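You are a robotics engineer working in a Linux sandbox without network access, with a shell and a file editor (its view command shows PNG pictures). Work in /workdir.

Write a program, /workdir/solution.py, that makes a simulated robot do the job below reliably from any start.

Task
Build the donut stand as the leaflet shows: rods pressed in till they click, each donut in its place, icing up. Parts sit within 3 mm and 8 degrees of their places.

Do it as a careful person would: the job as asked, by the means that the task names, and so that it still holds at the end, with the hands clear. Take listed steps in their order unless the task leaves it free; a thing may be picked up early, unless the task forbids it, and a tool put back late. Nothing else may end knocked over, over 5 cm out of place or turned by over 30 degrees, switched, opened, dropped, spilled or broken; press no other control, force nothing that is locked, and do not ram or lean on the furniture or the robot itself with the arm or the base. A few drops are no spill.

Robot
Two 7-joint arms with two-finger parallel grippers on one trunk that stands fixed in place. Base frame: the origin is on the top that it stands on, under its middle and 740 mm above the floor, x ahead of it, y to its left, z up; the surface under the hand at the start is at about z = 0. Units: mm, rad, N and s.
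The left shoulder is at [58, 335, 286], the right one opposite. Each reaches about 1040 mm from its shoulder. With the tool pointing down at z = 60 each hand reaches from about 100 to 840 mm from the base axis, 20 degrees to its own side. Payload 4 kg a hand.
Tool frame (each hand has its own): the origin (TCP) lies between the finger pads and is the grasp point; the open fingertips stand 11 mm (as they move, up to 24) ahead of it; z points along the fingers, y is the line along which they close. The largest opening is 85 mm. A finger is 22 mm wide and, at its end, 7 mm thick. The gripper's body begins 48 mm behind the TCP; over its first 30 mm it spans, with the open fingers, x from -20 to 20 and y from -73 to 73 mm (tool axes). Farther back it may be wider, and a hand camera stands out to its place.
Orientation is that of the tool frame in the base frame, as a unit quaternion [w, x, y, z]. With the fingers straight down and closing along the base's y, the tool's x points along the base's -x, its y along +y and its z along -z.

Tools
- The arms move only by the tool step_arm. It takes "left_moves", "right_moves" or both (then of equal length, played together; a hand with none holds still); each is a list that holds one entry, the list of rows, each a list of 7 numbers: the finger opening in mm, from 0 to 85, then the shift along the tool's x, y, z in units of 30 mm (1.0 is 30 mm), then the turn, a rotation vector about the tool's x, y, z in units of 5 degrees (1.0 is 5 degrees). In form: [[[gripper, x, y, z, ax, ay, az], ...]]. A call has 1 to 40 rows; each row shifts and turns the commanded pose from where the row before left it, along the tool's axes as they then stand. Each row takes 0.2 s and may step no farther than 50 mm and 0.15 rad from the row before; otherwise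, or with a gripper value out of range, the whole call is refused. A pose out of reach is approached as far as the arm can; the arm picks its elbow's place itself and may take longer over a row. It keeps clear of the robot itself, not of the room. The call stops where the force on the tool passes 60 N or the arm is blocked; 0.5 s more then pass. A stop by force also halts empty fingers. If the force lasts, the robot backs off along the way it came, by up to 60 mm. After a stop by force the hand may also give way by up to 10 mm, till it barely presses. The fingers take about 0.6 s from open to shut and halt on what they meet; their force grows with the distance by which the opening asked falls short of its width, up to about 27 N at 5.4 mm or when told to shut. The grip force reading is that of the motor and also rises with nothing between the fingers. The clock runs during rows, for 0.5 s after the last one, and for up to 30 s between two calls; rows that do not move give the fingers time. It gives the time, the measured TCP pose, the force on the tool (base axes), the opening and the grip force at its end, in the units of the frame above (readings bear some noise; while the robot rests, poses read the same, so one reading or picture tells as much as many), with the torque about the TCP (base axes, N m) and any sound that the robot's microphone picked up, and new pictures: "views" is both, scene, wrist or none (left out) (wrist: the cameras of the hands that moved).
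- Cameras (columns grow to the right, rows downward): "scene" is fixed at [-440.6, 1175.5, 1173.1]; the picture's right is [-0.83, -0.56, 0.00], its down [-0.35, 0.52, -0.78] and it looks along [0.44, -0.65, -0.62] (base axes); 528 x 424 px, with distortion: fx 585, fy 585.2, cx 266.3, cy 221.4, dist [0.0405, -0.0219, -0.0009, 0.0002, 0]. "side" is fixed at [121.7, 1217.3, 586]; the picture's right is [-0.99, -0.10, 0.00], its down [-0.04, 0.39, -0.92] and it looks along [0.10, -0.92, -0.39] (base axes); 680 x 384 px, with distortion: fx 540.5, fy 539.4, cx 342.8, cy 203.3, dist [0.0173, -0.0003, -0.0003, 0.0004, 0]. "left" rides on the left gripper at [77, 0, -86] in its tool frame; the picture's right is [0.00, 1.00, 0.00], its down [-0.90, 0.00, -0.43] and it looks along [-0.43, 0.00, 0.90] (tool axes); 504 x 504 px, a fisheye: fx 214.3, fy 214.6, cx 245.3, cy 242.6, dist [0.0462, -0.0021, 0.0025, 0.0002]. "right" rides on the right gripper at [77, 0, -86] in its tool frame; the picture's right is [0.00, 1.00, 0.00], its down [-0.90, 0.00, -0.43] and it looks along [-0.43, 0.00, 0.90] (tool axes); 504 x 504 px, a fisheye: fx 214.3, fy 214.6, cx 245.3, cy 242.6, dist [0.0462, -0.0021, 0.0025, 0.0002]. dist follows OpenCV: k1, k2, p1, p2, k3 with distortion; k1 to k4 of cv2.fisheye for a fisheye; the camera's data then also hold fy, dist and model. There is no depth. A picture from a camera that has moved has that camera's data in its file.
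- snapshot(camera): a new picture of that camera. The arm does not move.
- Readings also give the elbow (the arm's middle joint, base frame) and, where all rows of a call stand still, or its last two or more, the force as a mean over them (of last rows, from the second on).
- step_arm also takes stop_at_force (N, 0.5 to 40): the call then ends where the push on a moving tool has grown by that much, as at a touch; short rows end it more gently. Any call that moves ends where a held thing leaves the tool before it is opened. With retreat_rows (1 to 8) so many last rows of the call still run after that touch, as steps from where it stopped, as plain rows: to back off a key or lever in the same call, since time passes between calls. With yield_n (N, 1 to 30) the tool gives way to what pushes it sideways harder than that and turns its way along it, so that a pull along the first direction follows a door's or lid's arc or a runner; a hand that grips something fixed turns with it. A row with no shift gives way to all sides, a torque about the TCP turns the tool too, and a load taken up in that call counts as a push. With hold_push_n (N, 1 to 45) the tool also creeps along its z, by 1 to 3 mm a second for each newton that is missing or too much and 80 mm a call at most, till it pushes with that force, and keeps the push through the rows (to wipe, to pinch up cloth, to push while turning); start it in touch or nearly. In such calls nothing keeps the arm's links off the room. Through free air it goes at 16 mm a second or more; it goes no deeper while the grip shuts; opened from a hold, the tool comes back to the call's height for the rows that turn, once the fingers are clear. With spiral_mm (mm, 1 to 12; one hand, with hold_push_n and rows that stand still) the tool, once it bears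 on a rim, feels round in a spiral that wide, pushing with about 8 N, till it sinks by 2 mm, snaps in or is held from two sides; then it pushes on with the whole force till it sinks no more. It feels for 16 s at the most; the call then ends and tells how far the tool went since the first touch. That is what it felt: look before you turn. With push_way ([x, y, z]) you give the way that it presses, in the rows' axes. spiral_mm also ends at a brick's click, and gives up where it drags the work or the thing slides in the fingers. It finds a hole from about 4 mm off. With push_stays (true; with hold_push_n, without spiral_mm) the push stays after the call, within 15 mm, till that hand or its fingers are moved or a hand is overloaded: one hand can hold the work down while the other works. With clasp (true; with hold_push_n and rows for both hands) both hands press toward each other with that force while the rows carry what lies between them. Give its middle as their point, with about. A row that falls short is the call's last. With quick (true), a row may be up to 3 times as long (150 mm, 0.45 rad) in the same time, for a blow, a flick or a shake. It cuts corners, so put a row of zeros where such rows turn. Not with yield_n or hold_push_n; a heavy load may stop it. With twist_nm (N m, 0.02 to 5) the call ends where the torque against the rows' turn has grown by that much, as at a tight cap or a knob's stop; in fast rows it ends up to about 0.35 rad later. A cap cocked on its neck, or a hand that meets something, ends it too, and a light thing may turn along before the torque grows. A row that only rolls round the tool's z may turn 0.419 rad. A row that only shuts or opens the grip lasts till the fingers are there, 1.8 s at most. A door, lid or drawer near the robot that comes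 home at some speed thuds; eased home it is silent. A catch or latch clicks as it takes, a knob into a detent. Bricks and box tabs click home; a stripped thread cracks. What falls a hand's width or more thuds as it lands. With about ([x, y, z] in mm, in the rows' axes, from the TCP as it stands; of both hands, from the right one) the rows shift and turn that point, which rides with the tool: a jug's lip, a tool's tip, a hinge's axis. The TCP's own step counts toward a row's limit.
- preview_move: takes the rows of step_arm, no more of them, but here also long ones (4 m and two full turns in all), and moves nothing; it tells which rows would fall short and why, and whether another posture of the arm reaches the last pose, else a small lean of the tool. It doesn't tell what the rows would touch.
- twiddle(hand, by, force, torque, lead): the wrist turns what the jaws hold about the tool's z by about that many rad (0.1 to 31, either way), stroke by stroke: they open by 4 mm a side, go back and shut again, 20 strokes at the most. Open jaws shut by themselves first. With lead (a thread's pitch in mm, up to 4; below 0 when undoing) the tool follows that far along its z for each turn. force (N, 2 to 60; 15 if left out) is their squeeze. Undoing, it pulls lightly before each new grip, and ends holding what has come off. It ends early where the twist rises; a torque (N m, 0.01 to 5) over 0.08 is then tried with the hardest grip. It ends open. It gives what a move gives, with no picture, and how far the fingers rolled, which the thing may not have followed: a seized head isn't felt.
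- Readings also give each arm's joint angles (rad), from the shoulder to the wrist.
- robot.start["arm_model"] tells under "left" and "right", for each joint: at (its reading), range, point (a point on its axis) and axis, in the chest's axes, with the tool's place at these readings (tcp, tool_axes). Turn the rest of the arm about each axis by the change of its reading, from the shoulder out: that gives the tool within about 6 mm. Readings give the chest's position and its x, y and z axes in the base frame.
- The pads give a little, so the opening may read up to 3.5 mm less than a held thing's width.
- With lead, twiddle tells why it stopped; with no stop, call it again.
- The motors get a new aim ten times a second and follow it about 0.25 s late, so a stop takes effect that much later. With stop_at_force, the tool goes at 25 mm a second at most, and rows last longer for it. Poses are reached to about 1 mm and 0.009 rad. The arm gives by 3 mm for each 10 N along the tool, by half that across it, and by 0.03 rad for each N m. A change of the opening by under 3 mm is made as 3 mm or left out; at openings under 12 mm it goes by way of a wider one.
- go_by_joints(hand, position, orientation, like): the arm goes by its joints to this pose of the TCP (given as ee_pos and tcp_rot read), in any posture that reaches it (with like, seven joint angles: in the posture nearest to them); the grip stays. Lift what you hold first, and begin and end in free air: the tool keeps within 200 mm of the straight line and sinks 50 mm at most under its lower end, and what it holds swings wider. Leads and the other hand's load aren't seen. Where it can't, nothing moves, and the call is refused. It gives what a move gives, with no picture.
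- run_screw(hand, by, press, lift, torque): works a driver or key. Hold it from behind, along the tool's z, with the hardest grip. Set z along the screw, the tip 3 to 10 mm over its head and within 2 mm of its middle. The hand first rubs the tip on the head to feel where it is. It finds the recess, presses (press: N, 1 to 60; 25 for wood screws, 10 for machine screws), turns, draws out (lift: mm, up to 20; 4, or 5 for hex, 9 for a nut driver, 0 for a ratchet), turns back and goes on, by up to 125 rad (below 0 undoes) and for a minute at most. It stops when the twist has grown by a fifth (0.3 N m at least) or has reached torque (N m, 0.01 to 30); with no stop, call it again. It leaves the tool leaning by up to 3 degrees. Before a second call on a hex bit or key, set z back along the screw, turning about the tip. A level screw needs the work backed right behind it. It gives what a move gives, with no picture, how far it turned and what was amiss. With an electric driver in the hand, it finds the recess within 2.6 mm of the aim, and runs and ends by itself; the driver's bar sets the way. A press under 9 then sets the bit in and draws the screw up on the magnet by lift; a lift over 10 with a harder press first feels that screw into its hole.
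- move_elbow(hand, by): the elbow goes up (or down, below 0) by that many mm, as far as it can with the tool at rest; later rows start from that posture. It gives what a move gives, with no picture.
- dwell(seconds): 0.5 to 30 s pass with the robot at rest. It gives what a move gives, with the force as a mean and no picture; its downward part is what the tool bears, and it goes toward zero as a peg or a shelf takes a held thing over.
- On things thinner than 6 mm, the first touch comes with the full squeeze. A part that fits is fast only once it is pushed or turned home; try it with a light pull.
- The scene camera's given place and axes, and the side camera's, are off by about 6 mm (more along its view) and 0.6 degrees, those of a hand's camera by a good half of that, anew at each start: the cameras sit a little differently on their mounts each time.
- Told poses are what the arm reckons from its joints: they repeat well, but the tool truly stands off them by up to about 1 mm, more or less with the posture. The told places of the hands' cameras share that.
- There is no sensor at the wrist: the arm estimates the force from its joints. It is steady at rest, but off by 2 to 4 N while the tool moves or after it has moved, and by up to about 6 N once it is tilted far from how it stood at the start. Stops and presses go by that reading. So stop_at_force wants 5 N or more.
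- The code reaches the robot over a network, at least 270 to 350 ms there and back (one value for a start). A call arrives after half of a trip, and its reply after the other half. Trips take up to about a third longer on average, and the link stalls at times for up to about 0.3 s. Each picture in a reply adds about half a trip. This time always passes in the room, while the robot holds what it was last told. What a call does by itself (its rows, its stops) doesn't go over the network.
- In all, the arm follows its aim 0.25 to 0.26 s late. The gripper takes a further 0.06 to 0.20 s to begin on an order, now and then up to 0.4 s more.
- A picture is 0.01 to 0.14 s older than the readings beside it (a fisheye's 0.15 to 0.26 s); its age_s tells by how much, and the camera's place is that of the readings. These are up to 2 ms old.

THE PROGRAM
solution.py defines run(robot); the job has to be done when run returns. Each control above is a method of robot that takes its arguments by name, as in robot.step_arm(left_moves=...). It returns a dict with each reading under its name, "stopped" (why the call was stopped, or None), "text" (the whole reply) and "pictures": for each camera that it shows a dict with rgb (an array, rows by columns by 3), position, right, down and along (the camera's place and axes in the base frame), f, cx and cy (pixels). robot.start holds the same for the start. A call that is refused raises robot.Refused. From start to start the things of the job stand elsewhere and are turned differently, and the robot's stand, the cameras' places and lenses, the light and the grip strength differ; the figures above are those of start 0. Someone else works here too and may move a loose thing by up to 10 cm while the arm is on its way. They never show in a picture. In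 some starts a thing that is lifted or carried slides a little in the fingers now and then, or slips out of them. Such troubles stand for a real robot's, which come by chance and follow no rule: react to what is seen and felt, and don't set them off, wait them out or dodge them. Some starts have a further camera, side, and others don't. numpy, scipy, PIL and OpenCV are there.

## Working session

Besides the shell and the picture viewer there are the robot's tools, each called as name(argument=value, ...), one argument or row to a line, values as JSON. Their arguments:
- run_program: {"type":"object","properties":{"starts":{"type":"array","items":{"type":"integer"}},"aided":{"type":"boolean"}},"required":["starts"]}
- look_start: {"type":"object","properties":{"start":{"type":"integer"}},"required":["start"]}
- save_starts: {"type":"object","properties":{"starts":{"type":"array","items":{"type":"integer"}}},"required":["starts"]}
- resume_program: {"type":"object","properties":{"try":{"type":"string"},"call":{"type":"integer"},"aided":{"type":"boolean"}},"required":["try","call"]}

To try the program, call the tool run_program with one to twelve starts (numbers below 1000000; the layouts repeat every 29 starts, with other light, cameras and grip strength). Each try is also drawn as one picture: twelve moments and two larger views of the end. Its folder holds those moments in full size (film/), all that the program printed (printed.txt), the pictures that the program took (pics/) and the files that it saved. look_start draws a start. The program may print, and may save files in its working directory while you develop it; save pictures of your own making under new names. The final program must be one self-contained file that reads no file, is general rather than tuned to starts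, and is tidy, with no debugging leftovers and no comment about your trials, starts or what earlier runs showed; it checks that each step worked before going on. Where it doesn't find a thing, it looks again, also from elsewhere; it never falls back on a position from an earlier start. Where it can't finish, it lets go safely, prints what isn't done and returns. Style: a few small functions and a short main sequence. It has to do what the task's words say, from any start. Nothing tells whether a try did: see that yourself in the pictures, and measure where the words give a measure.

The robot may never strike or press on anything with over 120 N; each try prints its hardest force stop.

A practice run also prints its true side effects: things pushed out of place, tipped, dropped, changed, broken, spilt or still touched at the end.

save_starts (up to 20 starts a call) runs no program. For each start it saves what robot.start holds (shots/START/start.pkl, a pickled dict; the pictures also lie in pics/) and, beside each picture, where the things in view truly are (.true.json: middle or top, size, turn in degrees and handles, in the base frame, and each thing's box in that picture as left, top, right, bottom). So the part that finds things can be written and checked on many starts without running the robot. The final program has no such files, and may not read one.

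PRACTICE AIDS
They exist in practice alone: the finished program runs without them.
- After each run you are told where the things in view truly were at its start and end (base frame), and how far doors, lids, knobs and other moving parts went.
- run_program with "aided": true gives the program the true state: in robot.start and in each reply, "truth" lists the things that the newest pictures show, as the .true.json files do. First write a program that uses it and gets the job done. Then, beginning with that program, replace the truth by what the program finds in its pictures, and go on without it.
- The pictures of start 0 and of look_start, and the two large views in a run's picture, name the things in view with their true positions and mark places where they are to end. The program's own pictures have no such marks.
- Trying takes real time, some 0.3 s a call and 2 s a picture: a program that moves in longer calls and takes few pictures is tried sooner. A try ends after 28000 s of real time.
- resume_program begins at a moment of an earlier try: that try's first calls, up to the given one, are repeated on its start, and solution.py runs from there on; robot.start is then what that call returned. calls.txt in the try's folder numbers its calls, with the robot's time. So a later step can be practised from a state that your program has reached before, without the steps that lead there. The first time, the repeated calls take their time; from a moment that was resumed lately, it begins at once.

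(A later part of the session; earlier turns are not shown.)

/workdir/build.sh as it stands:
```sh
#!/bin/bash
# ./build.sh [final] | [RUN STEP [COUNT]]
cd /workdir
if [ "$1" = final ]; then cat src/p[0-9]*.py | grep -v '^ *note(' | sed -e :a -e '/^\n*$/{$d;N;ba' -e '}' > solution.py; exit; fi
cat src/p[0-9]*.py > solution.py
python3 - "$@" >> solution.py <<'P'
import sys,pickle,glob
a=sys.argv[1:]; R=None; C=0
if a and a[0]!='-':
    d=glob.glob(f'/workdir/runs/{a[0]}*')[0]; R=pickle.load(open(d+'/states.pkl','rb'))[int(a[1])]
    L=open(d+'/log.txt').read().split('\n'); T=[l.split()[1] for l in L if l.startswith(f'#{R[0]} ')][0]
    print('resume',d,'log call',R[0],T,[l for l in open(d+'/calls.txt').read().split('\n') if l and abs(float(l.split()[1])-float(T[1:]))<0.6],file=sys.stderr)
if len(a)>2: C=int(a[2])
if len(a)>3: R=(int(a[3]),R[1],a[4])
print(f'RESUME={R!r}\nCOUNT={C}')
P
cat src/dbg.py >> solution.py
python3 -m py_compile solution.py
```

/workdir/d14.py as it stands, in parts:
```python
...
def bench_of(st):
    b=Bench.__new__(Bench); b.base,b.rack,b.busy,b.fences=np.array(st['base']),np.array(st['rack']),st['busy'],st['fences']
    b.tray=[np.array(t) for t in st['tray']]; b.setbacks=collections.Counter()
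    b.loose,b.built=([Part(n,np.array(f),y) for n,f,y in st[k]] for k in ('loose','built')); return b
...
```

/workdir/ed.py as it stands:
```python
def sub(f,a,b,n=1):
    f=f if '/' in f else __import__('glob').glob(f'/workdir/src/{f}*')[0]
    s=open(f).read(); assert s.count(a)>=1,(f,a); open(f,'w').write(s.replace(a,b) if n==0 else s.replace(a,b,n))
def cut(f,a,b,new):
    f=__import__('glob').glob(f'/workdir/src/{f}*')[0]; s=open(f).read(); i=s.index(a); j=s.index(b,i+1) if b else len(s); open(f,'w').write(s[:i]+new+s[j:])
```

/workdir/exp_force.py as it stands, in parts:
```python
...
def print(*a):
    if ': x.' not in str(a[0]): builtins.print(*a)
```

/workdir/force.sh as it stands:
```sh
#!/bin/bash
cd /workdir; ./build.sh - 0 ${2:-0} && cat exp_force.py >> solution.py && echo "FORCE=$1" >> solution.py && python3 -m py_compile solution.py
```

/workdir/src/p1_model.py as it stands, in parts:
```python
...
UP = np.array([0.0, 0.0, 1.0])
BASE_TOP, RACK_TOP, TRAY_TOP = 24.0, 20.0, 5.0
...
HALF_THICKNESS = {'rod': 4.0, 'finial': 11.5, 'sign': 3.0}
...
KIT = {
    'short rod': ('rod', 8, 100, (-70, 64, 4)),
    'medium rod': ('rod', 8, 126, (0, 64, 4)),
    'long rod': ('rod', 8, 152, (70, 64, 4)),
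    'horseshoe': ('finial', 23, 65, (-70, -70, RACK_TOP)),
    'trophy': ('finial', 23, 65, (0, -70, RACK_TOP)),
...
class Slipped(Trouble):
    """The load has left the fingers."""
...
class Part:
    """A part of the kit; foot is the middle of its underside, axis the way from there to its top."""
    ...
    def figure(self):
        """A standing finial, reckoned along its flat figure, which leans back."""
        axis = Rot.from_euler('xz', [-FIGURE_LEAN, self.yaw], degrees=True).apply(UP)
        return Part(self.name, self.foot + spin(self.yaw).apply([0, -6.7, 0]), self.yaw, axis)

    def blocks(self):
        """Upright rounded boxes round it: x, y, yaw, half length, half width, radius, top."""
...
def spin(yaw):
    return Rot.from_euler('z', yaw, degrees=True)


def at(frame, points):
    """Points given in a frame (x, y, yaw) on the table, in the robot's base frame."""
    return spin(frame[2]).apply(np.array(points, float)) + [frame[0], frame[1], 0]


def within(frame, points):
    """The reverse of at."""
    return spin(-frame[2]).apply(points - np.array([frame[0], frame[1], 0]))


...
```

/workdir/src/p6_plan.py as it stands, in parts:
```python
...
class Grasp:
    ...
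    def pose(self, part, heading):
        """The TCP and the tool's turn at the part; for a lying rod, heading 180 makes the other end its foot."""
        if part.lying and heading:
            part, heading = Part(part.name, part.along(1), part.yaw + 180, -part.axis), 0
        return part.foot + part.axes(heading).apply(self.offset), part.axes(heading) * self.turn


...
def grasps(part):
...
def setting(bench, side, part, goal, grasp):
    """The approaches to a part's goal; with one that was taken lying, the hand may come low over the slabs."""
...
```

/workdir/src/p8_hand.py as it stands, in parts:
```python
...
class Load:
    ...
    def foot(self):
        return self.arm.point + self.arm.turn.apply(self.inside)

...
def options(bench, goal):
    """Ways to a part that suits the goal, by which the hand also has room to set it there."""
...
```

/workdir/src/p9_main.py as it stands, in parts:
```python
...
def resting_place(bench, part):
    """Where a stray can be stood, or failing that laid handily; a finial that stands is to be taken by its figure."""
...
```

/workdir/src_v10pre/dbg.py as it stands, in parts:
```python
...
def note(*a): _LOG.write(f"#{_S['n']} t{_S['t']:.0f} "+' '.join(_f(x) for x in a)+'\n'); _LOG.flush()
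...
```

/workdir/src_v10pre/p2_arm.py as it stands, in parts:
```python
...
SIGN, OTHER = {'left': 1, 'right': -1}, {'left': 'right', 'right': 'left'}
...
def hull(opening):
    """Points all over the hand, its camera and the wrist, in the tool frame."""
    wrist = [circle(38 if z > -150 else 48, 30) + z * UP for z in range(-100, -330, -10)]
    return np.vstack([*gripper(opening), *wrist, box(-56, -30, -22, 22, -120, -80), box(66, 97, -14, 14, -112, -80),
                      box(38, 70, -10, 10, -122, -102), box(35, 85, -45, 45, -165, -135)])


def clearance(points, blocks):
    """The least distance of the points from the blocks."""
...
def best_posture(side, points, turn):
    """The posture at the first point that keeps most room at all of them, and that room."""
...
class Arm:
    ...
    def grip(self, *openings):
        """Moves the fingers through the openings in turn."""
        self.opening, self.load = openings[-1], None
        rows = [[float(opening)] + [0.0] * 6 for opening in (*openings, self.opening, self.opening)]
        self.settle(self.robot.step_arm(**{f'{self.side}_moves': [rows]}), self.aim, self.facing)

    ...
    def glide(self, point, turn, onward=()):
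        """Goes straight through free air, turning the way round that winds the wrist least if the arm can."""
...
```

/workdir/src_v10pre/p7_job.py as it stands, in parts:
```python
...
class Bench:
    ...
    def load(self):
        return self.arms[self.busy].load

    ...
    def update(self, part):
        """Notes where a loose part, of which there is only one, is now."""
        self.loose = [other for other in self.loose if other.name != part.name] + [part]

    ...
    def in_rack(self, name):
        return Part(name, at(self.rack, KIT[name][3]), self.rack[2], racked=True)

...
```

```bash
cd /workdir && cat > d25.py <<'E'
# per layout: can the sign be stood back into the rack from a laid pose?
from d14 import *
L={}
for f in sorted(glob.glob('runs/0*/states.pkl')):
    try: S=pickle.load(open(f,'rb'))
    except Exception: continue
    k=int(f.split('start')[1].split('/')[0])%29
    if 18 in S and 'tray' in S[18][1]: L[k]=S
for k in sorted(L)[int(sys.argv[1])::2]:
    b=bench_of(L[k][18][1]); home=b.in_rack('sign'); slot=b.goal('sign','slot')
    part=Part('sign',at(b.rack,[37,30,23]),b.rack[2]+90,spin(b.rack[2]+90).apply([1,0,0])*[1,1,0]); b.update(part)
    out=[]
    for goal in (home,slot):
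        out.append([(s[0],g.pitch,w.heading,round(w.cost,1)) for g in grasps(part)[:2] for s in SIGN for w in setting(b,s,part,goal,g)])
    print(k,b.rack.round(),*out,sep=' | ')
E
(python3 d25.py 0 > /tmp/a0 2>&1 & python3 d25.py 1 > /tmp/a1 2>&1; wait); cat /tmp/a0 /tmp/a1 | sed 's/np.float64//g; s/[()'"'"',]//g' | cut -c1-220
```

```text
0 | [ 294. -280.  289.] | [l 40 270 1.1 r 40 270 1.2 l 35 270 0.9 r 35 270 1.1] | [r 40 90 1.1 r 35 90 1.0]
2 | [ 285. -263.  287.] | [l 40 270 1.1 r 40 270 1.2 l 35 270 0.9 r 35 270 1.1] | [l 40 90 1.3 l 35 90 1.1]
5 | [ 258. -679.  261.] | [r 40 90 2.3 r 40 270 1.2 r 35 90 1.5 r 35 270 1.0] | [r 40 90 1.4 r 35 90 1.1]
9 | [ 357. -321.  272.] | [r 40 270 1.3 r 35 270 1.1] | [r 40 90 1.5 r 35 90 1.2]
11 | [ 279. -324.  259.] | [r 40 270 1.2 r 35 270 1.0] | [r 40 90 1.1 r 35 90 1.0]
13 | [ 292. -337.  277.] | [r 40 270 1.2 l 35 270 3.6 r 35 270 1.0] | []
15 | [ 258. -689.  255.] | [r 40 90 2.3 r 40 270 1.2 r 35 90 1.6 r 35 270 1.0] | []
17 | [ 319. -344.  251.] | [r 40 270 1.2 r 35 270 1.0] | [r 40 90 1.1 r 35 90 0.9]
19 | [ 356. -315.  268.] | [r 40 270 1.3 r 35 270 1.1] | [r 40 90 1.1 l 35 90 2.2 r 35 90 0.9]
21 | [ 302. -268.  251.] | [l 40 270 1.5 r 40 270 1.2 l 35 270 1.3 r 35 270 1.0] | []
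24 | [ 311. -242.  270.] | [l 40 270 1.2 r 40 270 1.2 l 35 270 1.0 r 35 270 1.0] | []
26 | [ 336. -282.  255.] | [r 40 270 1.2 l 35 270 1.6 r 35 270 1.0] | [l 40 90 1.1 l 35 90 1.0]
1 | [ 335. -455.  277.] | [r 40 270 1.2 r 35 270 1.0] | [r 40 90 1.1 r 35 90 1.0]
4 | [ 280. -843.  242.] | [r 40 90 1.3 r 40 270 2.1 r 35 90 1.1 r 35 270 1.6] | [r 40 90 1.9 r 35 90 1.4]
8 | [ 283. -235.  283.] | [l 40 270 1.1 r 40 270 1.2 l 35 270 1.0 r 35 270 1.0] | [r 40 90 1.1 r 35 90 1.0]
10 | [ 316. -276.  292.] | [l 40 270 1.1 r 40 270 1.3 l 35 270 0.9 r 35 270 1.1] | []
12 | [ 293. -249.  250.] | [l 40 270 1.6 r 40 270 1.1 l 35 270 1.3 r 35 270 1.0] | []
14 | [ 310. -276.  265.] | [l 40 270 1.3 r 40 270 1.2 l 35 270 1.1 r 35 270 1.0] | [l 40 90 1.6 r 40 90 1.3 l 35 90 1.3 r 35 90 1.1]
16 | [ 315. -272.  284.] | [l 40 270 1.1 r 40 270 1.3 l 35 270 1.0 r 35 270 1.1] | [l 40 90 1.4 l 35 90 1.3]
18 | [ 354. -275.  269.] | [l 40 270 1.6 r 40 270 1.3 l 35 270 1.1 r 35 270 1.1] | []
20 | [ 343. -435.  272.] | [r 40 270 1.3 r 35 270 1.1] | [l 40 90 1.1 l 35 90 0.9]
23 | [ 334. -249.  257.] | [l 40 270 1.4 r 40 270 1.2 l 35 270 1.2 r 35 270 1.0] | [l 40 90 2.3 r 40 90 1.1 l 35 90 1.7 r 35 90 1.0]
25 | [ 295. -268.  271.] | [l 40 270 1.2 r 40 270 1.2 l 35 270 1.1 r 35 270 1.0] | []
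27 | [ 303. -263.  274.] | [l 40 270 1.2 r 40 270 1.3 l 35 270 1.0 r 35 270 1.1] | [l 40 90 1.6 l 35 90 1.3]
```

```bash
cd /workdir && python3 - <<'E'
from ed import sub,cut
cut('p9','def resting_place','def shift','''def resting_place(bench, part):
    """Where a stray can be stood, else laid so that it can; a finial that stands cramped is moved by its figure."""
    def cost(*stages):
        bench.update(stages[0])
        first = min((choice[0] for choice in options(bench, stages[1])), default=np.inf)
        return first + (cost(*stages[1:]) if len(stages) > 2 and first < np.inf else 0)

    def laid(spot, yaw):
        axis = spin(yaw).apply([1, 0, 0])
        return Part(name, spot + HALF_THICKNESS[part.kind] * UP - part.height / 2 * axis, yaw, axis)

    def stood(spot):
        return bench.in_rack(name) if name == 'sign' else Part(name, spot)

    name, spots = part.name, [*at(bench.rack, [[x, 45, RACK_TOP] for x in (-37, 37)])]
    spots += [np.mean(bench.tray, 0)] * (name != 'sign')  # the sign would not show on the tray
    direct = [(part, stood(spot)) for spot in spots if name != 'sign' or part.axis[2] in (0, 1)]
    if name != 'sign' and not part.lying:
        direct = [(part.figure(), Part(name, spot, yaw).figure()) for spot in spots for yaw in (90, 180, 270)]
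    detours = [(part, laid(spot, yaw), stood(spot)) for spot in spots for yaw in range(0, 360, 45) if part.lying]
    for routes in filter(None, (direct, detours)):
        least, route = min(((cost(*route), route) for route in routes), key=lambda found: found[0])
        bench.update(route[0])
        if least < np.inf:
            return route[1]
    return None


''')
E
(python3 d24.py 0 > /tmp/a0 2>&1 & python3 d24.py 1 > /tmp/a1 2>&1; wait); cat /tmp/a0 /tmp/a1
cat > d26.py <<'E'
from d14 import *
for run,k,name,p,y in (('046_start104',15,'rose',[225,-369,31.5],26),('046_start104',17,'trophy',[309,-84,11.5],33),('046_start26',17,'trophy',[285,-276,31.5],220),('046_start26',18,'sign',[147,-272,3],357),('046_start101',17,'trophy',[227,-129,11.5],184),('046_start23',17,'trophy',[245,-221,31.5],290),('046_start8',15,'rose',[350,-58,11.5],341)):
    b=bench_of(pickle.load(open(f'runs/{run}/states.pkl','rb'))[k][1]); part=Part(name,np.array(p,float),y,spin(y).apply([1,0,0])); b.update(part)
    B=b.blocks(part); out=[]
    for g in grasps(part):
        low,turn=g.pose(part,0); pts=low+3*UP+turn.apply(hull(g.opening)); gs=[clearance(pts,[q]) for q in B]; j=int(np.argmin(gs))
        out.append(f"{g.pitch}:{gs[j]:.0f}/h{B[j][6]:.0f}/r{max(best_posture(s,[low+200*UP,low],turn)[1] for s in SIGN):.1f}")
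    print(run,name,within(b.rack,part.foot).round(),within(b.base,part.foot).round(),*out)
E
python3 d26.py
```

```text
046_start104 rose [ 225. -369.   32.] 26 ['none']
046_start104 trophy [309. -84.  12.] 33 ['none']
046_start26/ trophy [ 285. -276.   32.] 220 ['none']
046_start26/ sign [ 147. -272.    3.] 357 ['none']
((False, 'laid', 'stood', 'ok'), 6)
((False, 'none'), 3)
((False, 'stood', 'ok'), 5)
((True, 'laid', 'stood', 'ok'), 4)
((True, 'none'), 1)
((True, 'stood', 'ok'), 4)
119.96359658241272
046_start101 trophy [ 227. -129.   12.] 184 ['none']
046_start105 sign [ 198. -237.    3.] 167 ['none']
046_start23/ trophy [ 245. -221.   32.] 290 ['none']
046_start8/s rose [350. -58.  12.] 341 ['none']
((False, 'laid', 'stood', 'ok'), 7)
((False, 'none'), 3)
((False, 'stood', 'ok'), 7)
((True, 'laid', 'stood', 'ok'), 3)
((True, 'none'), 1)
141.6373450756073
046_start104 rose [ 55. -80.  32.] [-249. -289.   32.] 45:0/h85/r0.2 55:0/h85/r0.3 35:-3/h42/r0.2 70:0/h85/r0.2 90:0/h85/r-0.6 110:2/h85/r-1.0 125:1/h30/r-1.3 90:0/h85/r-0.6 90:-2/h30/r-0.6
046_start104 trophy [-243.  -92.   12.] [-25. -95.  11.] 45:0/h24/r0.4 55:0/h24/r0.4 35:0/h24/r0.4 70:0/h24/r0.5 90:0/h24/r0.4 110:0/h24/r0.5 125:0/h24/r0.5 90:0/h24/r0.4 90:0/h24/r0.4
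046_start26 trophy [  7. -52.  32.] [-187.  278.   32.] 45:-1/h400/r-1.0 55:-1/h400/r-0.7 35:-1/h400/r-1.2 70:0/h30/r-0.2 90:-2/h30/r0.4 110:-2/h30/r0.5 125:-1/h30/r0.5 90:1/h30/r0.4 90:-0/h30/r0.4
046_start26 sign [  38. -185.    3.] [-64. 341.   3.] 40:0/h20/r0.2 35:0/h20/r0.2 90:-32/h400/r0.5 65:5/h20/r0.3 115:-42/h400/r0.4 90:0/h20/r0.1 90:0/h20/r0.5 90:-10/h400/r0.1 90:-10/h400/r0.5 90:0/h20/r0.1 90:0/h20/r0.5
046_start101 trophy [-138.  -97.   12.] [-165.  -10.   12.] 45:0/h24/r0.3 55:-1/h80/r0.4 35:0/h24/r0.1 70:-12/h106/r0.4 90:-17/h106/r0.4 110:-11/h106/r0.5 125:0/h24/r0.5 90:-17/h106/r0.4 90:-17/h106/r0.4
046_start23 trophy [ -7. -93.  32.] [-151. -260.   32.] 45:0/h30/r0.2 55:-0/h30/r0.0 35:0/h30/r0.2 70:-0/h30/r-0.2 90:0/h30/r-0.1 110:1/h41/r0.1 125:0/h41/r0.4 90:0/h30/r-0.1 90:0/h41/r-0.1
046_start8 rose [-157.  107.   12.] [161.  30.  12.] 45:0/h24/r0.4 55:0/h24/r0.4 35:0/h24/r0.2 70:0/h24/r0.4 90:0/h24/r0.4 110:-12/h80/r0.4 125:-26/h80/r0.4 90:0/h24/r0.4 90:-3/h80/r0.4
```

```bash
cd /workdir && cat > exp_force.py <<'E'

_build=build_in; _DROPS=collections.Counter(); _SINCE={}
def build_in(b,place):
    part=b.load.part; arm=b.load.arm; goal=b.goal(part.name,place)
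    if _DROPS[part.name]<FORCE.get(part.name,0):
        _DROPS[part.name]+=1; _SINCE[part.name]=b.setbacks[part.name]; rng=np.random.default_rng(int(abs(b.base[0]*1000))+sum(_DROPS.values()))
        s=rng.uniform(0.0,0.9); spot=np.array([*(arm.aim[:2]*(1-s)+s*goal.foot[:2]+rng.uniform(-40,40,2)*s),arm.aim[2]+5])
        arm.glide(spot,spin(rng.uniform(-70,70)*s)*arm.facing*Rot.from_euler('xy',rng.normal(0,5,2),degrees=True))
        arm.grip(min(85,arm.width+8)); note('FORCED',arm.point)
        raise Slipped('forced drop')
    return _build(b,place)
_ms=measure_stray
def measure_stray(b,name,spot):
    r=_ms(b,name,spot)
    if KIT[name][0]=='finial': note('TRUE',str([(t['centre'],t['yaw'],t['tilt']) for t in _S['truth'] or [] if name in t['name']]))
    return r
_ds=do_step
class _GiveUp(Exception): pass
def do_step(b,name,place):
    try: _ds(b,name,place)
    except (Trouble,_GiveUp) as t: print('GAVE UP',name); note('GAVE UP',name)
_mg=make_good
def make_good(b,name,place):
    if b.setbacks[name]>_SINCE.get(name,0)+3: raise _GiveUp()
    return _mg(b,name,place)
E
./force.sh "{'rose':2,'horseshoe':1,'trophy':2,'sign':2}" 0 && echo ok
```

```text
ok
```

run_program(
  starts=[123,124,125,126],
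  aided=true,
)

```text
start 123: the program ran to its end; ended at 4039 s after 1747 calls; force stops 0; side effects: none; picture: runs/055_start123/film.png
truly, at the start (base frame, mm): marble base middle [253.0, 38.0, 12.0], turned 71.0 degrees; oak disc middle [351.0, -211.0, 26.0], turned -107.0 degrees; strawberry ring donut middle [320.0, 414.0, 18.0], turned -129.0 degrees; vanilla ring donut middle [399.0, 414.0, 18.0], turned -82.0 degrees; chocolate ring donut middle [241.0, 414.0, 18.0], turned -35.0 degrees; horseshoe finial middle [282.0, -195.0, 52.0], turned -107.0 degrees; oak disc middle [329.0, -282.0, 26.0], turned -107.0 degrees; chocolate ring donut middle [241.0, 335.0, 18.0], turned 153.0 degrees; strawberry ring donut middle [320.0, 335.0, 18.0], turned -160.0 degrees; vanilla ring donut middle [399.0, 335.0, 18.0], turned -113.0 degrees; strawberry ring donut middle [320.0, 256.0, 18.0], turned -66.0 degrees; trophy finial middle [262.0, -262.0, 51.0], turned -107.0 degrees; oak disc middle [307.0, -354.0, 26.0], turned -107.0 degrees; vanilla ring donut middle [399.0, 256.0, 18.0], turned 122.0 degrees; chocolate ring donut middle [241.0, 256.0, 18.0], turned 169.0 degrees; rose finial middle [241.0, -329.0, 51.0], turned -107.0 degrees
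truly, at the end (base frame, mm): marble base middle [253.0, 38.0, 12.0], turned 71.0 degrees; oak disc middle [270.0, 133.0, 30.0], turned -99.0 degrees; strawberry ring donut middle [237.0, 43.0, 126.0], turned -120.0 degrees; vanilla ring donut middle [238.0, 43.0, 100.0], turned -170.0 degrees; chocolate ring donut middle [207.0, -47.0, 100.0], turned -5.0 degrees; horseshoe finial middle [208.0, -47.0, 153.0], turned 71.0 degrees; oak disc middle [238.0, 43.0, 29.0], turned -173.0 degrees; chocolate ring donut middle [270.0, 134.0, 74.0], turned 122.0 degrees; strawberry ring donut middle [236.0, 44.0, 74.0], turned 14.0 degrees; vanilla ring donut middle [206.0, -46.0, 74.0], turned 38.0 degrees; strawberry ring donut middle [206.0, -46.0, 48.0], turned 104.0 degrees; trophy finial middle [239.0, 43.0, 178.0], turned 71.0 degrees; oak disc middle [207.0, -46.0, 30.0], turned -155.0 degrees; vanilla ring donut middle [268.0, 132.0, 48.0], turned -128.0 degrees; chocolate ring donut middle [236.0, 43.0, 48.0], turned 20.0 degrees; rose finial middle [194.0, -319.0, 28.0], turned -18.0 degrees
The chocolate (right): it is not where it should be.
The rose (right): forced drop.
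The rose (right): no hand gets above it.
The rose (right): no hand gets above it.
The rose (right): no hand gets above it.
GAVE UP rose
The horseshoe (left): forced drop.
The horseshoe (left): the right hand did not get to [ 225. -127.   67.] (out of reach).
The horseshoe (left): it does not come free.
The trophy (middle): forced drop.
The trophy (middle): forced drop.
The sign (slot): forced drop.
The sign (slot): it does not come free.
The sign (slot): it does not come free.
The sign (slot): it does not come free.
GAVE UP sign
The donut stand is built.

start 124: the program ran to its end; ended at 3558 s after 1609 calls; force stops 0; side effects: none; picture: runs/055_start124/film.png
truly, at the start (base frame, mm): marble base middle [318.0, 101.0, 12.0], turned -89.0 degrees; oak disc middle [265.0, -162.0, 26.0], turned -77.0 degrees; strawberry ring donut middle [309.0, 467.0, 18.0], turned -127.0 degrees; vanilla ring donut middle [388.0, 470.0, 18.0], turned -80.0 degrees; chocolate ring donut middle [230.0, 465.0, 18.0], turned -33.0 degrees; horseshoe finial middle [198.0, -183.0, 52.0], turned -77.0 degrees; oak disc middle [283.0, -235.0, 26.0], turned -77.0 degrees; chocolate ring donut middle [232.0, 386.0, 18.0], turned 155.0 degrees; strawberry ring donut middle [311.0, 388.0, 18.0], turned -158.0 degrees; vanilla ring donut middle [390.0, 391.0, 18.0], turned -111.0 degrees; strawberry ring donut middle [314.0, 309.0, 18.0], turned -64.0 degrees; trophy finial middle [214.0, -251.0, 51.0], turned -77.0 degrees; oak disc middle [300.0, -308.0, 26.0], turned -77.0 degrees; vanilla ring donut middle [393.0, 312.0, 18.0], turned 124.0 degrees; chocolate ring donut middle [235.0, 307.0, 18.0], turned 171.0 degrees; rose finial middle [231.0, -320.0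, 51.0], turned -77.0 degrees
truly, at the end (base frame, mm): marble base middle [318.0, 101.0, 12.0], turned -89.0 degrees; oak disc middle [333.0, 102.0, 29.0], turned 79.0 degrees; strawberry ring donut middle [334.0, 100.0, 126.0], turned -75.0 degrees; vanilla ring donut middle [334.0, 101.0, 100.0], turned 32.0 degrees; chocolate ring donut middle [334.0, 196.0, 100.0], turned -4.0 degrees; horseshoe finial middle [268.0, 86.0, 32.0], turned 77.0 degrees; oak disc middle [333.0, 196.0, 30.0], turned -66.0 degrees; chocolate ring donut middle [335.0, 6.0, 74.0], turned 145.0 degrees; strawberry ring donut middle [333.0, 101.0, 74.0], turned -129.0 degrees; vanilla ring donut middle [334.0, 195.0, 74.0], turned 1.0 degrees; strawberry ring donut middle [330.0, 197.0, 48.0], turned -74.0 degrees; trophy finial middle [274.0, 127.0, 34.0], turned 99.0 degrees; oak disc middle [335.0, 6.0, 30.0], turned -138.0 degrees; vanilla ring donut middle [335.0, 8.0, 48.0], turned 53.0 degrees; chocolate ring donut middle [332.0, 103.0, 48.0], turned 22.0 degrees; rose finial middle [335.0, 6.0, 126.0], turned -89.0 degrees
The rose (right): forced drop.
The rose (right): forced drop.
The horseshoe (left): forced drop.
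The horseshoe (left): it does not come free.
The horseshoe (left): it does not come free.
The horseshoe (left): it does not come free.
GAVE UP horseshoe
The trophy (middle): forced drop.
The trophy (middle): forced drop.
The trophy (middle): the fingers met something.
The trophy (middle): the left hand did not get to [289. 127.  88.] (out of reach).
The trophy (middle): the fingers missed it.
GAVE UP trophy
The sign (slot): it is not to be seen, or no hand has room at it.
The sign (slot): no hand gets above it.
The sign (slot): no hand gets above it.
The sign (slot): no hand gets above it.
GAVE UP sign
The donut stand is built.

start 125: the program ran to its end; ended at 4737 s after 1998 calls; force stops 0; side effects: none; picture: runs/055_start125/film.png
truly, at the start (base frame, mm): marble base middle [268.0, -34.0, 12.0], turned -159.0 degrees; oak disc middle [353.0, -244.0, 26.0], turned -87.0 degrees; strawberry ring donut middle [300.0, 306.0, 18.0], turned -132.0 degrees; vanilla ring donut middle [378.0, 302.0, 18.0], turned -85.0 degrees; chocolate ring donut middle [221.0, 310.0, 18.0], turned -38.0 degrees; horseshoe finial middle [284.0, -252.0, 52.0], turned -87.0 degrees; oak disc middle [357.0, -319.0, 26.0], turned -87.0 degrees; chocolate ring donut middle [216.0, 231.0, 18.0], turned 150.0 degrees; strawberry ring donut middle [295.0, 227.0, 18.0], turned -163.0 degrees; vanilla ring donut middle [374.0, 223.0, 18.0], turned -116.0 degrees; strawberry ring donut middle [291.0, 148.0, 18.0], turned -69.0 degrees; trophy finial middle [287.0, -322.0, 51.0], turned -87.0 degrees; oak disc middle [360.0, -394.0, 26.0], turned -87.0 degrees; vanilla ring donut middle [370.0, 144.0, 18.0], turned 119.0 degrees; chocolate ring donut middle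 [212.0, 152.0, 18.0], turned 166.0 degrees; rose finial middle [290.0, -392.0, 51.0], turned -87.0 degrees
truly, at the end (base frame, mm): marble base middle [268.0, -34.0, 12.0], turned -159.0 degrees; oak disc middle [362.0, -15.0, 30.0], turned 176.0 degrees; strawberry ring donut middle [274.0, -50.0, 126.0], turned -9.0 degrees; vanilla ring donut middle [274.0, -49.0, 100.0], turned 155.0 degrees; chocolate ring donut middle [363.0, -15.0, 100.0], turned -17.0 degrees; horseshoe finial middle [362.0, -14.0, 153.0], turned -158.0 degrees; oak disc middle [273.0, -49.0, 29.0], turned -163.0 degrees; chocolate ring donut middle [183.0, -85.0, 74.0], turned 70.0 degrees; strawberry ring donut middle [273.0, -49.0, 74.0], turned 136.0 degrees; vanilla ring donut middle [363.0, -14.0, 74.0], turned 42.0 degrees; strawberry ring donut middle [363.0, -15.0, 48.0], turned 111.0 degrees; trophy finial middle [274.0, -49.0, 178.0], turned -159.0 degrees; oak disc middle [185.0, -85.0, 30.0], turned -6.0 degrees; vanilla ring donut middle [185.0, -85.0, 48.0], turned -40.0 degrees; chocolate ring donut middle [273.0, -49.0, 48.0], turned -127.0 degrees; rose finial middle [188.0, -301.0, 10.0], turned -30.0 degrees
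The vanilla (left): it is not between the fingers.
The rose (right): forced drop.
The rose (right): no hand gets above it.
The rose (right): no hand gets above it.
The rose (right): no hand gets above it.
GAVE UP rose
The horseshoe (left): forced drop.
The horseshoe (left): it does not come free.
The trophy (middle): forced drop.
The trophy (middle): forced drop.
The trophy (middle): it does not come free.
The trophy (middle): it does not come free.
The sign (slot): forced drop.
The sign (slot): it does not come free.
The sign (slot): it does not come free.
The sign (slot): it does not come free.
GAVE UP sign
The donut stand is built.

start 126: the program ran to its end; ended at 3379 s after 1560 calls; force stops 0; side effects: none; picture: runs/055_start126/film.png
truly, at the start (base frame, mm): marble base middle [258.0, 35.0, 12.0], turned -67.0 degrees; oak disc middle [290.0, -206.0, 26.0], turned -68.0 degrees; strawberry ring donut middle [304.0, 426.0, 18.0], turned -131.0 degrees; vanilla ring donut middle [382.0, 423.0, 18.0], turned -84.0 degrees; chocolate ring donut middle [225.0, 428.0, 18.0], turned -37.0 degrees; horseshoe finial middle [227.0, -236.0, 52.0], turned -68.0 degrees; oak disc middle [318.0, -275.0, 26.0], turned -68.0 degrees; chocolate ring donut middle [222.0, 349.0, 18.0], turned 151.0 degrees; strawberry ring donut middle [301.0, 347.0, 18.0], turned -162.0 degrees; vanilla ring donut middle [380.0, 344.0, 18.0], turned -115.0 degrees; strawberry ring donut middle [299.0, 268.0, 18.0], turned -68.0 degrees; trophy finial middle [253.0, -301.0, 51.0], turned -68.0 degrees; oak disc middle [346.0, -345.0, 26.0], turned -68.0 degrees; vanilla ring donut middle [378.0, 266.0, 18.0], turned 120.0 degrees; chocolate ring donut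 middle [220.0, 270.0, 18.0], turned 167.0 degrees; rose finial middle [279.0, -366.0, 51.0], turned -68.0 degrees
truly, at the end (base frame, mm): marble base middle [258.0, 35.0, 12.0], turned -67.0 degrees; oak disc middle [235.0, 130.0, 30.0], turned 27.0 degrees; strawberry ring donut middle [273.0, 41.0, 126.0], turned 162.0 degrees; vanilla ring donut middle [273.0, 42.0, 100.0], turned -154.0 degrees; chocolate ring donut middle [236.0, 128.0, 100.0], turned -3.0 degrees; horseshoe finial middle [235.0, 129.0, 153.0], turned -67.0 degrees; oak disc middle [310.0, -46.0, 30.0], turned -155.0 degrees; chocolate ring donut middle [310.0, -47.0, 74.0], turned 164.0 degrees; strawberry ring donut middle [274.0, 41.0, 74.0], turned -128.0 degrees; vanilla ring donut middle [234.0, 130.0, 74.0], turned 119.0 degrees; strawberry ring donut middle [235.0, 128.0, 48.0], turned -55.0 degrees; trophy finial middle [273.0, 41.0, 178.0], turned -68.0 degrees; oak disc middle [272.0, 41.0, 29.0], turned 123.0 degrees; vanilla ring donut middle [311.0, -46.0, 48.0], turned -151.0 degrees; chocolate ring donut middle [273.0, 40.0, 48.0], turned -161.0 degrees; rose finial middle [209.0, -222.0, 28.0], turned -86.0 degrees
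The rose (right): forced drop.
The rose (right): it is not to be seen, or no hand has room at it.
The rose (right): the fingers met something.
The rose (right): it is not to be seen, or no hand has room at it.
GAVE UP rose
The horseshoe (left): forced drop.
The trophy (middle): forced drop.
The trophy (middle): forced drop.
The sign (slot): forced drop.
The sign (slot): it does not come free.
The sign (slot): it does not come free.
The sign (slot): it does not come free.
GAVE UP sign
The donut stand is built.
```

```bash
cd /workdir && cat > fl.sh <<'E'
#!/bin/bash
# fl.sh RUN [FROMSTEP regex] : compact recovery log
grep -v ' \. ' runs/$1*/log.txt | grep -v 'picture\| base \| rack \|stock\|TRUE\|REFUSED\| set \| grip ' | awk "/STEP ${2:-15}/{p=1} p" | sed -E 's/([0-9])\.[0-9]{2}([] ])/\1\2/g; s/ t[0-9]+ / /' | cut -c1-110
E
chmod +x fl.sh; cat > fl.py <<'E'
import sys,glob,re
f=glob.glob(f'runs/{sys.argv[1]}*/log.txt')[0]; on=False; out=[]
for l in open(f):
    w=l.split()
    if len(w)<3: continue
    if ' STEP ' in l and int(w[3])>=int(sys.argv[2] if len(sys.argv)>2 else 15): on=True
    if not on or w[2] in ('.','picture','base','rack','stock','TRUE','REFUSED','set','grip'): continue
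    v=[float(x) for x in re.findall(r'-?\d+\.\d+',l)]
    if w[2]=='stray': out.append(f'{w[0]} S{v[0]:.2f}({v[1]:.0f},{v[2]:.0f},{v[3]:.0f}) b{__import__("math").degrees(__import__("math").atan2(v[5],v[4])):.0f} z{v[6]:.2f}')
    elif w[2]=='take': out.append('take '+' '.join(w[-5:-1])[0]+' '+' '.join(w[-4:-1]))
    elif w[2]=='drag': out.append(f'drag({v[0]:.0f},{v[1]:.0f})dz{v[-1]:.0f}')
    elif w[2]=='tried': out.append(f't{v[5]:.0f}')
    elif w[2]=='pinch': out.append(f'pinch{v[0]:.0f}')
    else: out.append('\n'+' '.join(w[2:])[:70]+'\n  ')
print(re.sub(r'\n\s*\n','\n',' '.join(out)))
E
for s in 123 124; do echo "== $s"; python3 fl.py 055_start$s; done
```

```text
== 123

STEP 15 rose right
   take l -12 23 180 
FORCED [230.70 -262.40 254.30]
TROUBLE forced drop
TROUBLE no hand gets above it
TROUBLE no hand gets above it
TROUBLE no hand gets above it
GAVE UP rose
STEP 15 horseshoe left
   take l 0 23 180 
FORCED [252.50 -148.10 252.30]
TROUBLE forced drop
   #815 S0.66(225,-127,17) b27 z0.08 take r 0 0 260 
TROUBLE the right hand did not get to [ 225. -127. 67.] (out of reach)
   #841 S0.65(225,-128,17) b30 z-0.08 take r 0 0 140 drag(-37,-25)dz0 #863 S0.83(216,-127,15) b139 z0.16 take r 15 0 140 drag(-37,-25)dz-4 #886 S0.94(192,-124,14) b152 z-0.14 take l 0 0 80 drag(-37,-25)dz-3 #911 S0.90(188,-127,13) b152 z-0.08 take l 110 23 0 #948 S0.97(334,351,22) b-134 z-0.11 take r 45 23 0 #986 S0.56(320,335,10) b-54 z1.00 
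TROUBLE it does not come free
   #1007 S0.58(320,336,17) b-51 z1.00 take l 12 23 0 t-3 t-2 t-13 take l 0 3 0 pinch1 
STEP 16 trophy middle
   take l 0 23 180 
FORCED [250.20 -156.90 278.40]
TROUBLE forced drop
   #1091 S1.22(336,-122,12) b-30 z-0.11 take r 55 23 0 #1129 S1.60(307,353,19) b-45 z-0.18 take l 55 23 0 #1166 S1.58(311,350,19) b-48 z-0.16 take l 45 23 0 #1205 S0.55(318,337,16) b90 z1.00 take l 12 23 180 
FORCED [282.10 149.50 280.90]
TROUBLE forced drop
   #1243 S1.32(250,262,18) b-58 z-0.21 take r 90 23 0 #1282 S1.31(309,327,19) b51 z-0.21 take l 45 23 0 #1319 S0.52(320,337,13) b0 z1.00 take l 12 23 0 t-13 take l 0 3 0 pinch1 
STEP 17 sign slot
   take l -20 6 180 
FORCED [253.00 -129.30 327.70]
TROUBLE forced drop
   #1396 S0.38(271,-27,44) b17 z-0.99 take r 15 0 160 drag(44,9)dz15 #1418 S0.58(273,-27,43) b-0 z-0.96 take r 15 0 160 drag(44,9)dz16 #1439 S0.91(313,-34,16) b167 z0.60 take r 0 0 260 drag(44,-9)dz5 #1461 S0.93(313,-32,16) b154 z0.64 take r 30 0 160 drag(44,-9)dz3 #1483 S0.33(321,-33,11) b160 z0.27 take r 0 0 260 #1503 S0.34(322,-33,13) b161 z0.27 
TROUBLE it does not come free
   #1524 S0.48(310,-35,39) b155 z-0.87 take r 0 0 100 #1544 S0.34(321,-33,12) b160 z0.25 take r 0 0 80 #1564 S0.33(321,-35,12) b161 z0.27 take r 0 0 260 #1584 S0.34(321,-34,11) b160 z0.29 take r 0 0 80 #1604 S0.34(322,-33,13) b162 z0.27 take r 0 0 80 #1624 S0.34(321,-34,13) b161 z0.26 
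TROUBLE it does not come free
   #1645 S0.47(313,-52,24) b140 z-0.28 take r 0 0 260 #1665 S0.29(321,-34,13) b161 z0.25 take r 0 0 80 #1685 S0.33(322,-33,13) b161 z0.24 take r 0 0 260 #1705 S0.35(323,-33,15) b161 z0.26 take r 0 0 260 #1725 S0.34(322,-33,12) b161 z0.30 take r 0 0 80 #1745 S0.35(321,-33,11) b160 z0.25 
TROUBLE it does not come free
GAVE UP sign
  
== 124

STEP 15 rose right
   take r 24 23 202 
FORCED [266.20 -228.40 254.60]
TROUBLE forced drop
   #671 S0.66(266,-226,29) b31 z1.00 take r 12 23 -22 
FORCED [310.40 -77.90 255.00]
TROUBLE forced drop
   #709 S1.22(238,-145,33) b-98 z-0.19 take l 90 23 0 #748 S1.21(307,402,20) b-86 z-0.15 take r 55 23 0 #786 S1.04(300,402,17) b-44 z-0.14 take l 45 23 0 #825 S0.56(309,387,15) b-6 z1.00 take l 12 23 0 t-13 take l 0 3 0 pinch2 
STEP 16 horseshoe left
   take l 0 23 180 
FORCED [300.90 51.40 252.40]
TROUBLE forced drop
   #901 S1.11(289,84,37) b131 z0.07 take l 15 0 20 drag(-37,-25)dz-4 #923 S1.24(287,80,36) b134 z0.12 take l 15 0 20 drag(-37,-25)dz-3 #945 S1.10(289,83,37) b130 z-0.17 take l 15 0 20 drag(-37,-25)dz-5 #967 S1.16(290,86,37) b137 z0.00 take l 15 0 20 drag(-37,-25)dz-4 #989 S1.18(289,84,37) b139 z0.11 take l 15 0 20 drag(-37,-25)dz-4 #1011 S1.19(289,84,37) b142 z0.15 
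TROUBLE it does not come free
   #1031 S1.09(288,80,38) b135 z-0.12 take l 15 0 20 #1051 S1.19(289,85,36) b142 z-0.14 take l 15 0 20 drag(-37,-25)dz-3 #1073 S1.20(288,84,36) b142 z-0.17 take l 15 0 20 drag(-37,-25)dz-3 #1095 S1.22(289,85,35) b142 z-0.17 take l 15 0 20 drag(-37,-25)dz-2 #1117 S1.19(288,85,36) b143 z-0.14 take l 15 0 20 drag(-37,-25)dz-3 #1139 S1.20(287,84,36) b145 z-0.21 
TROUBLE it does not come free
   #1159 S1.09(286,79,36) b137 z-0.14 take l 15 0 20 drag(-37,-25)dz-4 #1181 S1.20(290,86,38) b152 z-0.13 take l 15 0 20 drag(-37,-25)dz-4 #1203 S1.21(288,81,36) b143 z-0.18 take l 15 0 20 drag(-37,-25)dz-3 #1225 S1.21(286,80,36) b141 z-0.16 take l 15 0 20 drag(-37,-25)dz-3 #1247 S1.20(286,85,33) b153 z-0.05 take l 15 0 20 drag(-37,-25)dz0 #1269 S1.22(288,88,38) b160 z-0.17 
TROUBLE it does not come free
GAVE UP horseshoe
STEP 16 trophy middle
   take l 0 23 -22 
FORCED [246.10 -163.60 252.20]
TROUBLE forced drop
   #1310 S0.90(311,-125,31) b92 z-0.39 take l 110 23 0 #1348 S1.39(308,411,19) b-87 z-0.04 take r 45 23 0 #1393 S0.45(309,388,9) b-39 z0.99 take l 12 23 0 
FORCED [306.40 165.90 254.10]
TROUBLE forced drop
   #1430 S0.73(293,129,28) b-173 z0.02 take r 35 23 0 
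TROUBLE the fingers met something
   #1460 S0.80(291,127,36) b-140 z-0.16 take l -15 0 180 
TROUBLE the left hand did not get to [289. 127. 88.] (out of reach)
   take l 0 23 -22 
TROUBLE the fingers missed it
GAVE UP trophy
STEP 16 sign slot
TROUBLE it is not to be seen, or no hand has room at it
   #1512 S0.04(70,5,64) b-141 z-0.71 
TROUBLE no hand gets above it
TROUBLE no hand gets above it
TROUBLE no hand gets above it
GAVE UP sign
  
```

```bash
cd /workdir && for s in 125 126; do echo "== $s"; python3 fl.py 055_start$s; done
```

```text
== 125

STEP 15 rose right
   take l -12 23 180 
FORCED [243.20 -192.40 253.60]
TROUBLE forced drop
TROUBLE no hand gets above it
TROUBLE no hand gets above it
TROUBLE no hand gets above it
GAVE UP rose
STEP 15 horseshoe left
   take l 0 23 180 
FORCED [362.80 -29.40 252.30]
TROUBLE forced drop
   #805 S1.48(374,-81,15) b57 z0.20 take r -15 0 280 drag(9,-44)dz-2 #827 S1.51(374,-81,15) b53 z0.23 take r -15 0 280 drag(9,-44)dz-3 #849 S1.57(375,-81,16) b52 z0.20 take r -15 0 280 drag(9,-44)dz-4 #871 S1.63(378,-84,15) b47 z0.19 take r 0 0 120 drag(9,-44)dz-1 #893 S1.67(380,-83,15) b39 z0.23 take r 0 0 120 drag(9,-44)dz-1 #915 S1.40(388,-86,13) b29 z0.06 
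TROUBLE it does not come free
   #935 S1.38(388,-86,14) b29 z0.04 take r 0 0 120 drag(25,-37)dz-2 #957 S0.98(404,-106,3) b17 z0.20 take r 55 23 0 #995 S0.98(284,244,18) b-43 z-0.14 take r 45 23 0 #1033 S0.50(298,227,12) b-121 z0.99 take r 0 23 0 t-13 take r 0 3 0 pinch1 
STEP 16 trophy middle
   take l 0 23 180 
FORCED [257.80 -122.90 278.60]
TROUBLE forced drop
   #1112 S1.08(264,-171,11) b105 z0.03 take r 90 23 0 #1152 S1.41(286,241,20) b-49 z-0.26 take r 45 23 0 #1190 S0.51(300,227,12) b-124 z1.00 take r 0 23 0 
FORCED [283.70 -15.50 278.20]
TROUBLE forced drop
   #1228 S1.51(339,84,15) b31 z-0.01 take l 0 0 20 drag(-9,44)dz-4 #1251 S1.60(340,86,14) b31 z0.01 take l 0 0 20 drag(-9,44)dz-2 #1274 S1.59(343,88,15) b35 z-0.04 take l 0 0 20 drag(-9,44)dz-3 #1297 S1.57(346,92,13) b34 z-0.04 take l 0 0 200 drag(-9,44)dz-2 #1320 S1.62(347,92,13) b38 z-0.05 take l 0 0 20 drag(-9,44)dz-2 #1343 S1.58(350,94,13) b41 z0.03 
TROUBLE it does not come free
   #1364 S1.55(350,94,14) b41 z-0.01 take l 0 0 20 drag(-9,44)dz-2 #1387 S1.59(352,96,14) b41 z-0.03 take l 0 0 20 drag(-9,44)dz-2 #1410 S1.58(354,97,12) b44 z-0.00 take l 0 0 20 drag(-9,44)dz-1 #1433 S1.62(356,99,13) b49 z-0.06 take l 0 0 20 drag(-9,44)dz-2 #1456 S1.61(357,102,14) b48 z-0.07 take l 90 23 0 #1492 S1.60(287,213,20) b46 z-0.16 
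TROUBLE it does not come free
   #1513 S1.65(287,213,19) b45 z-0.16 take l 45 23 0 #1550 S0.52(299,226,14) b59 z1.00 take l 12 23 180 t-13 take l 0 3 0 pinch2 
STEP 17 sign slot
   take l -20 6 180 
FORCED [233.60 -180.40 327.70]
TROUBLE forced drop
   #1626 S0.89(215,40,15) b-180 z0.04 take l 0 0 20 drag(-9,44)dz5 #1648 S0.85(215,40,16) b-177 z-0.08 take l 0 0 200 drag(-9,44)dz5 #1670 S0.85(215,40,15) b-178 z-0.03 take l 0 0 20 drag(-9,44)dz5 #1692 S0.86(215,40,15) b-178 z-0.04 take l 0 0 20 drag(-9,44)dz5 #1714 S0.86(215,41,18) b-179 z-0.03 take l 0 0 20 drag(-9,44)dz2 #1736 S0.85(214,43,18) b-177 z-0.05 
TROUBLE it does not come free
   #1756 S0.87(214,43,17) b-174 z-0.07 take l 0 0 200 drag(-9,44)dz2 #1778 S0.84(215,42,17) b-177 z-0.04 take l 0 0 20 drag(-9,44)dz3 #1800 S0.83(214,44,18) b-174 z-0.09 take l 0 0 20 drag(-9,44)dz0 #1822 S0.83(213,44,15) b-172 z-0.09 take l 0 0 20 drag(-9,44)dz3 #1844 S0.85(213,44,15) b-174 z-0.05 take l 0 0 200 drag(-9,44)dz3 #1866 S0.85(213,44,16) b-171 z-0.11 
TROUBLE it does not come free
   #1886 S0.87(214,43,20) b-175 z-0.05 take l 0 0 20 drag(-9,44)dz-1 #1908 S0.84(213,44,19) b-174 z-0.07 take l 0 0 20 drag(-9,44)dz-1 #1930 S0.83(213,45,18) b-173 z-0.05 take l 0 0 20 drag(-9,44)dz1 #1952 S0.81(213,45,16) b-175 z-0.02 take l 0 0 200 drag(-9,44)dz2 #1974 S0.84(213,45,17) b-173 z-0.09 take l 0 0 20 drag(-9,44)dz2 #1996 S0.82(212,45,18) b-174 z-0.02 
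TROUBLE it does not come free
GAVE UP sign
  
== 126

STEP 15 rose right
   take l -12 23 180 
FORCED [274.40 -240.70 254.10]
TROUBLE forced drop
   #674 S0.56(252,-231,36) b155 z0.36 take r 15 0 200 drag(-9,44)dz-5 #697 S0.65(242,-220,34) b-117 z0.40 
TROUBLE it is not to be seen, or no hand has room at it
   #718 S0.58(243,-220,35) b-124 z0.30 take r 15 0 280 drag(44,-9)dz-4 #741 S0.50(236,-214,25) b-101 z0.29 take r 90 23 0 
TROUBLE the fingers met something
   #772 S0.44(233,-216,36) b-95 z0.58 
TROUBLE it is not to be seen, or no hand has room at it
GAVE UP rose
STEP 15 horseshoe left
   take l 0 23 158 
FORCED [261.20 14.10 251.60]
TROUBLE forced drop
   #812 S0.88(220,5,37) b-115 z-0.34 take l 70 23 0 #852 S0.88(287,333,18) b37 z-0.12 take l 45 23 0 #889 S0.60(303,347,19) b-90 z1.00 take l 12 23 0 t-2 t-9 take l 0 3 180 pinch2 
STEP 16 trophy middle
   take l 0 23 180 
FORCED [235.40 -166.40 278.60]
TROUBLE forced drop
   #969 S1.18(168,-127,10) b169 z-0.03 take l 45 23 0 #1007 S0.57(303,344,17) b-0 z1.00 take l 12 23 0 
FORCED [293.20 277.20 279.80]
TROUBLE forced drop
   #1044 S1.40(236,243,17) b-137 z-0.14 take r 90 23 0 #1083 S1.55(292,330,23) b46 z-0.21 take l 45 23 0 #1119 S0.60(303,347,16) b51 z0.99 take l 12 23 180 t-13 take l 0 3 180 pinch2 
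STEP 17 sign slot
   take l 20 72 270 
FORCED [215.30 -58.00 320.90]
TROUBLE forced drop
   #1197 S0.55(267,-75,30) b-163 z-0.33 take r 0 0 220 drag(-37,-25)dz5 #1220 S0.39(267,-75,26) b-159 z-0.15 take r 0 0 40 drag(-37,-25)dz0 #1243 S0.89(230,-94,16) b-157 z-0.70 take r -30 0 0 drag(-37,-25)dz6 #1264 S0.97(230,-95,15) b-158 z-0.72 take r -15 0 20 drag(-37,-25)dz11 #1285 S0.98(227,-97,16) b-159 z-0.65 take r -15 0 20 drag(-37,-25)dz7 #1307 S0.97(227,-97,16) b-158 z-0.62 
TROUBLE it does not come free
   #1327 S0.98(228,-97,16) b-160 z-0.60 take r -15 0 20 drag(-37,-25)dz7 #1349 S0.97(227,-97,17) b-159 z-0.63 take r -15 0 20 drag(-37,-25)dz7 #1370 S0.97(227,-97,14) b-161 z-0.65 take r -15 0 20 drag(-37,-25)dz8 #1391 S0.97(228,-96,15) b-157 z-0.60 take r -15 0 20 drag(-37,-25)dz7 #1412 S0.97(228,-96,16) b-156 z-0.60 take r -15 0 20 drag(-37,-25)dz7 #1433 S0.97(227,-96,13) b-159 z-0.61 
TROUBLE it does not come free
   #1453 S0.98(228,-96,16) b-156 z-0.61 take r -15 0 20 drag(-37,-25)dz7 #1474 S0.98(228,-97,15) b-159 z-0.61 take r -15 0 20 drag(-37,-25)dz7 #1495 S0.97(227,-96,15) b-158 z-0.63 take r -15 0 20 drag(-37,-25)dz8 #1516 S0.97(228,-96,14) b-158 z-0.60 take r -15 0 20 drag(-37,-25)dz10 #1537 S0.97(228,-97,15) b-160 z-0.65 take r -15 0 20 drag(-37,-25)dz7 #1558 S0.98(228,-96,15) b-158 z-0.61 
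TROUBLE it does not come free
GAVE UP sign
  
```

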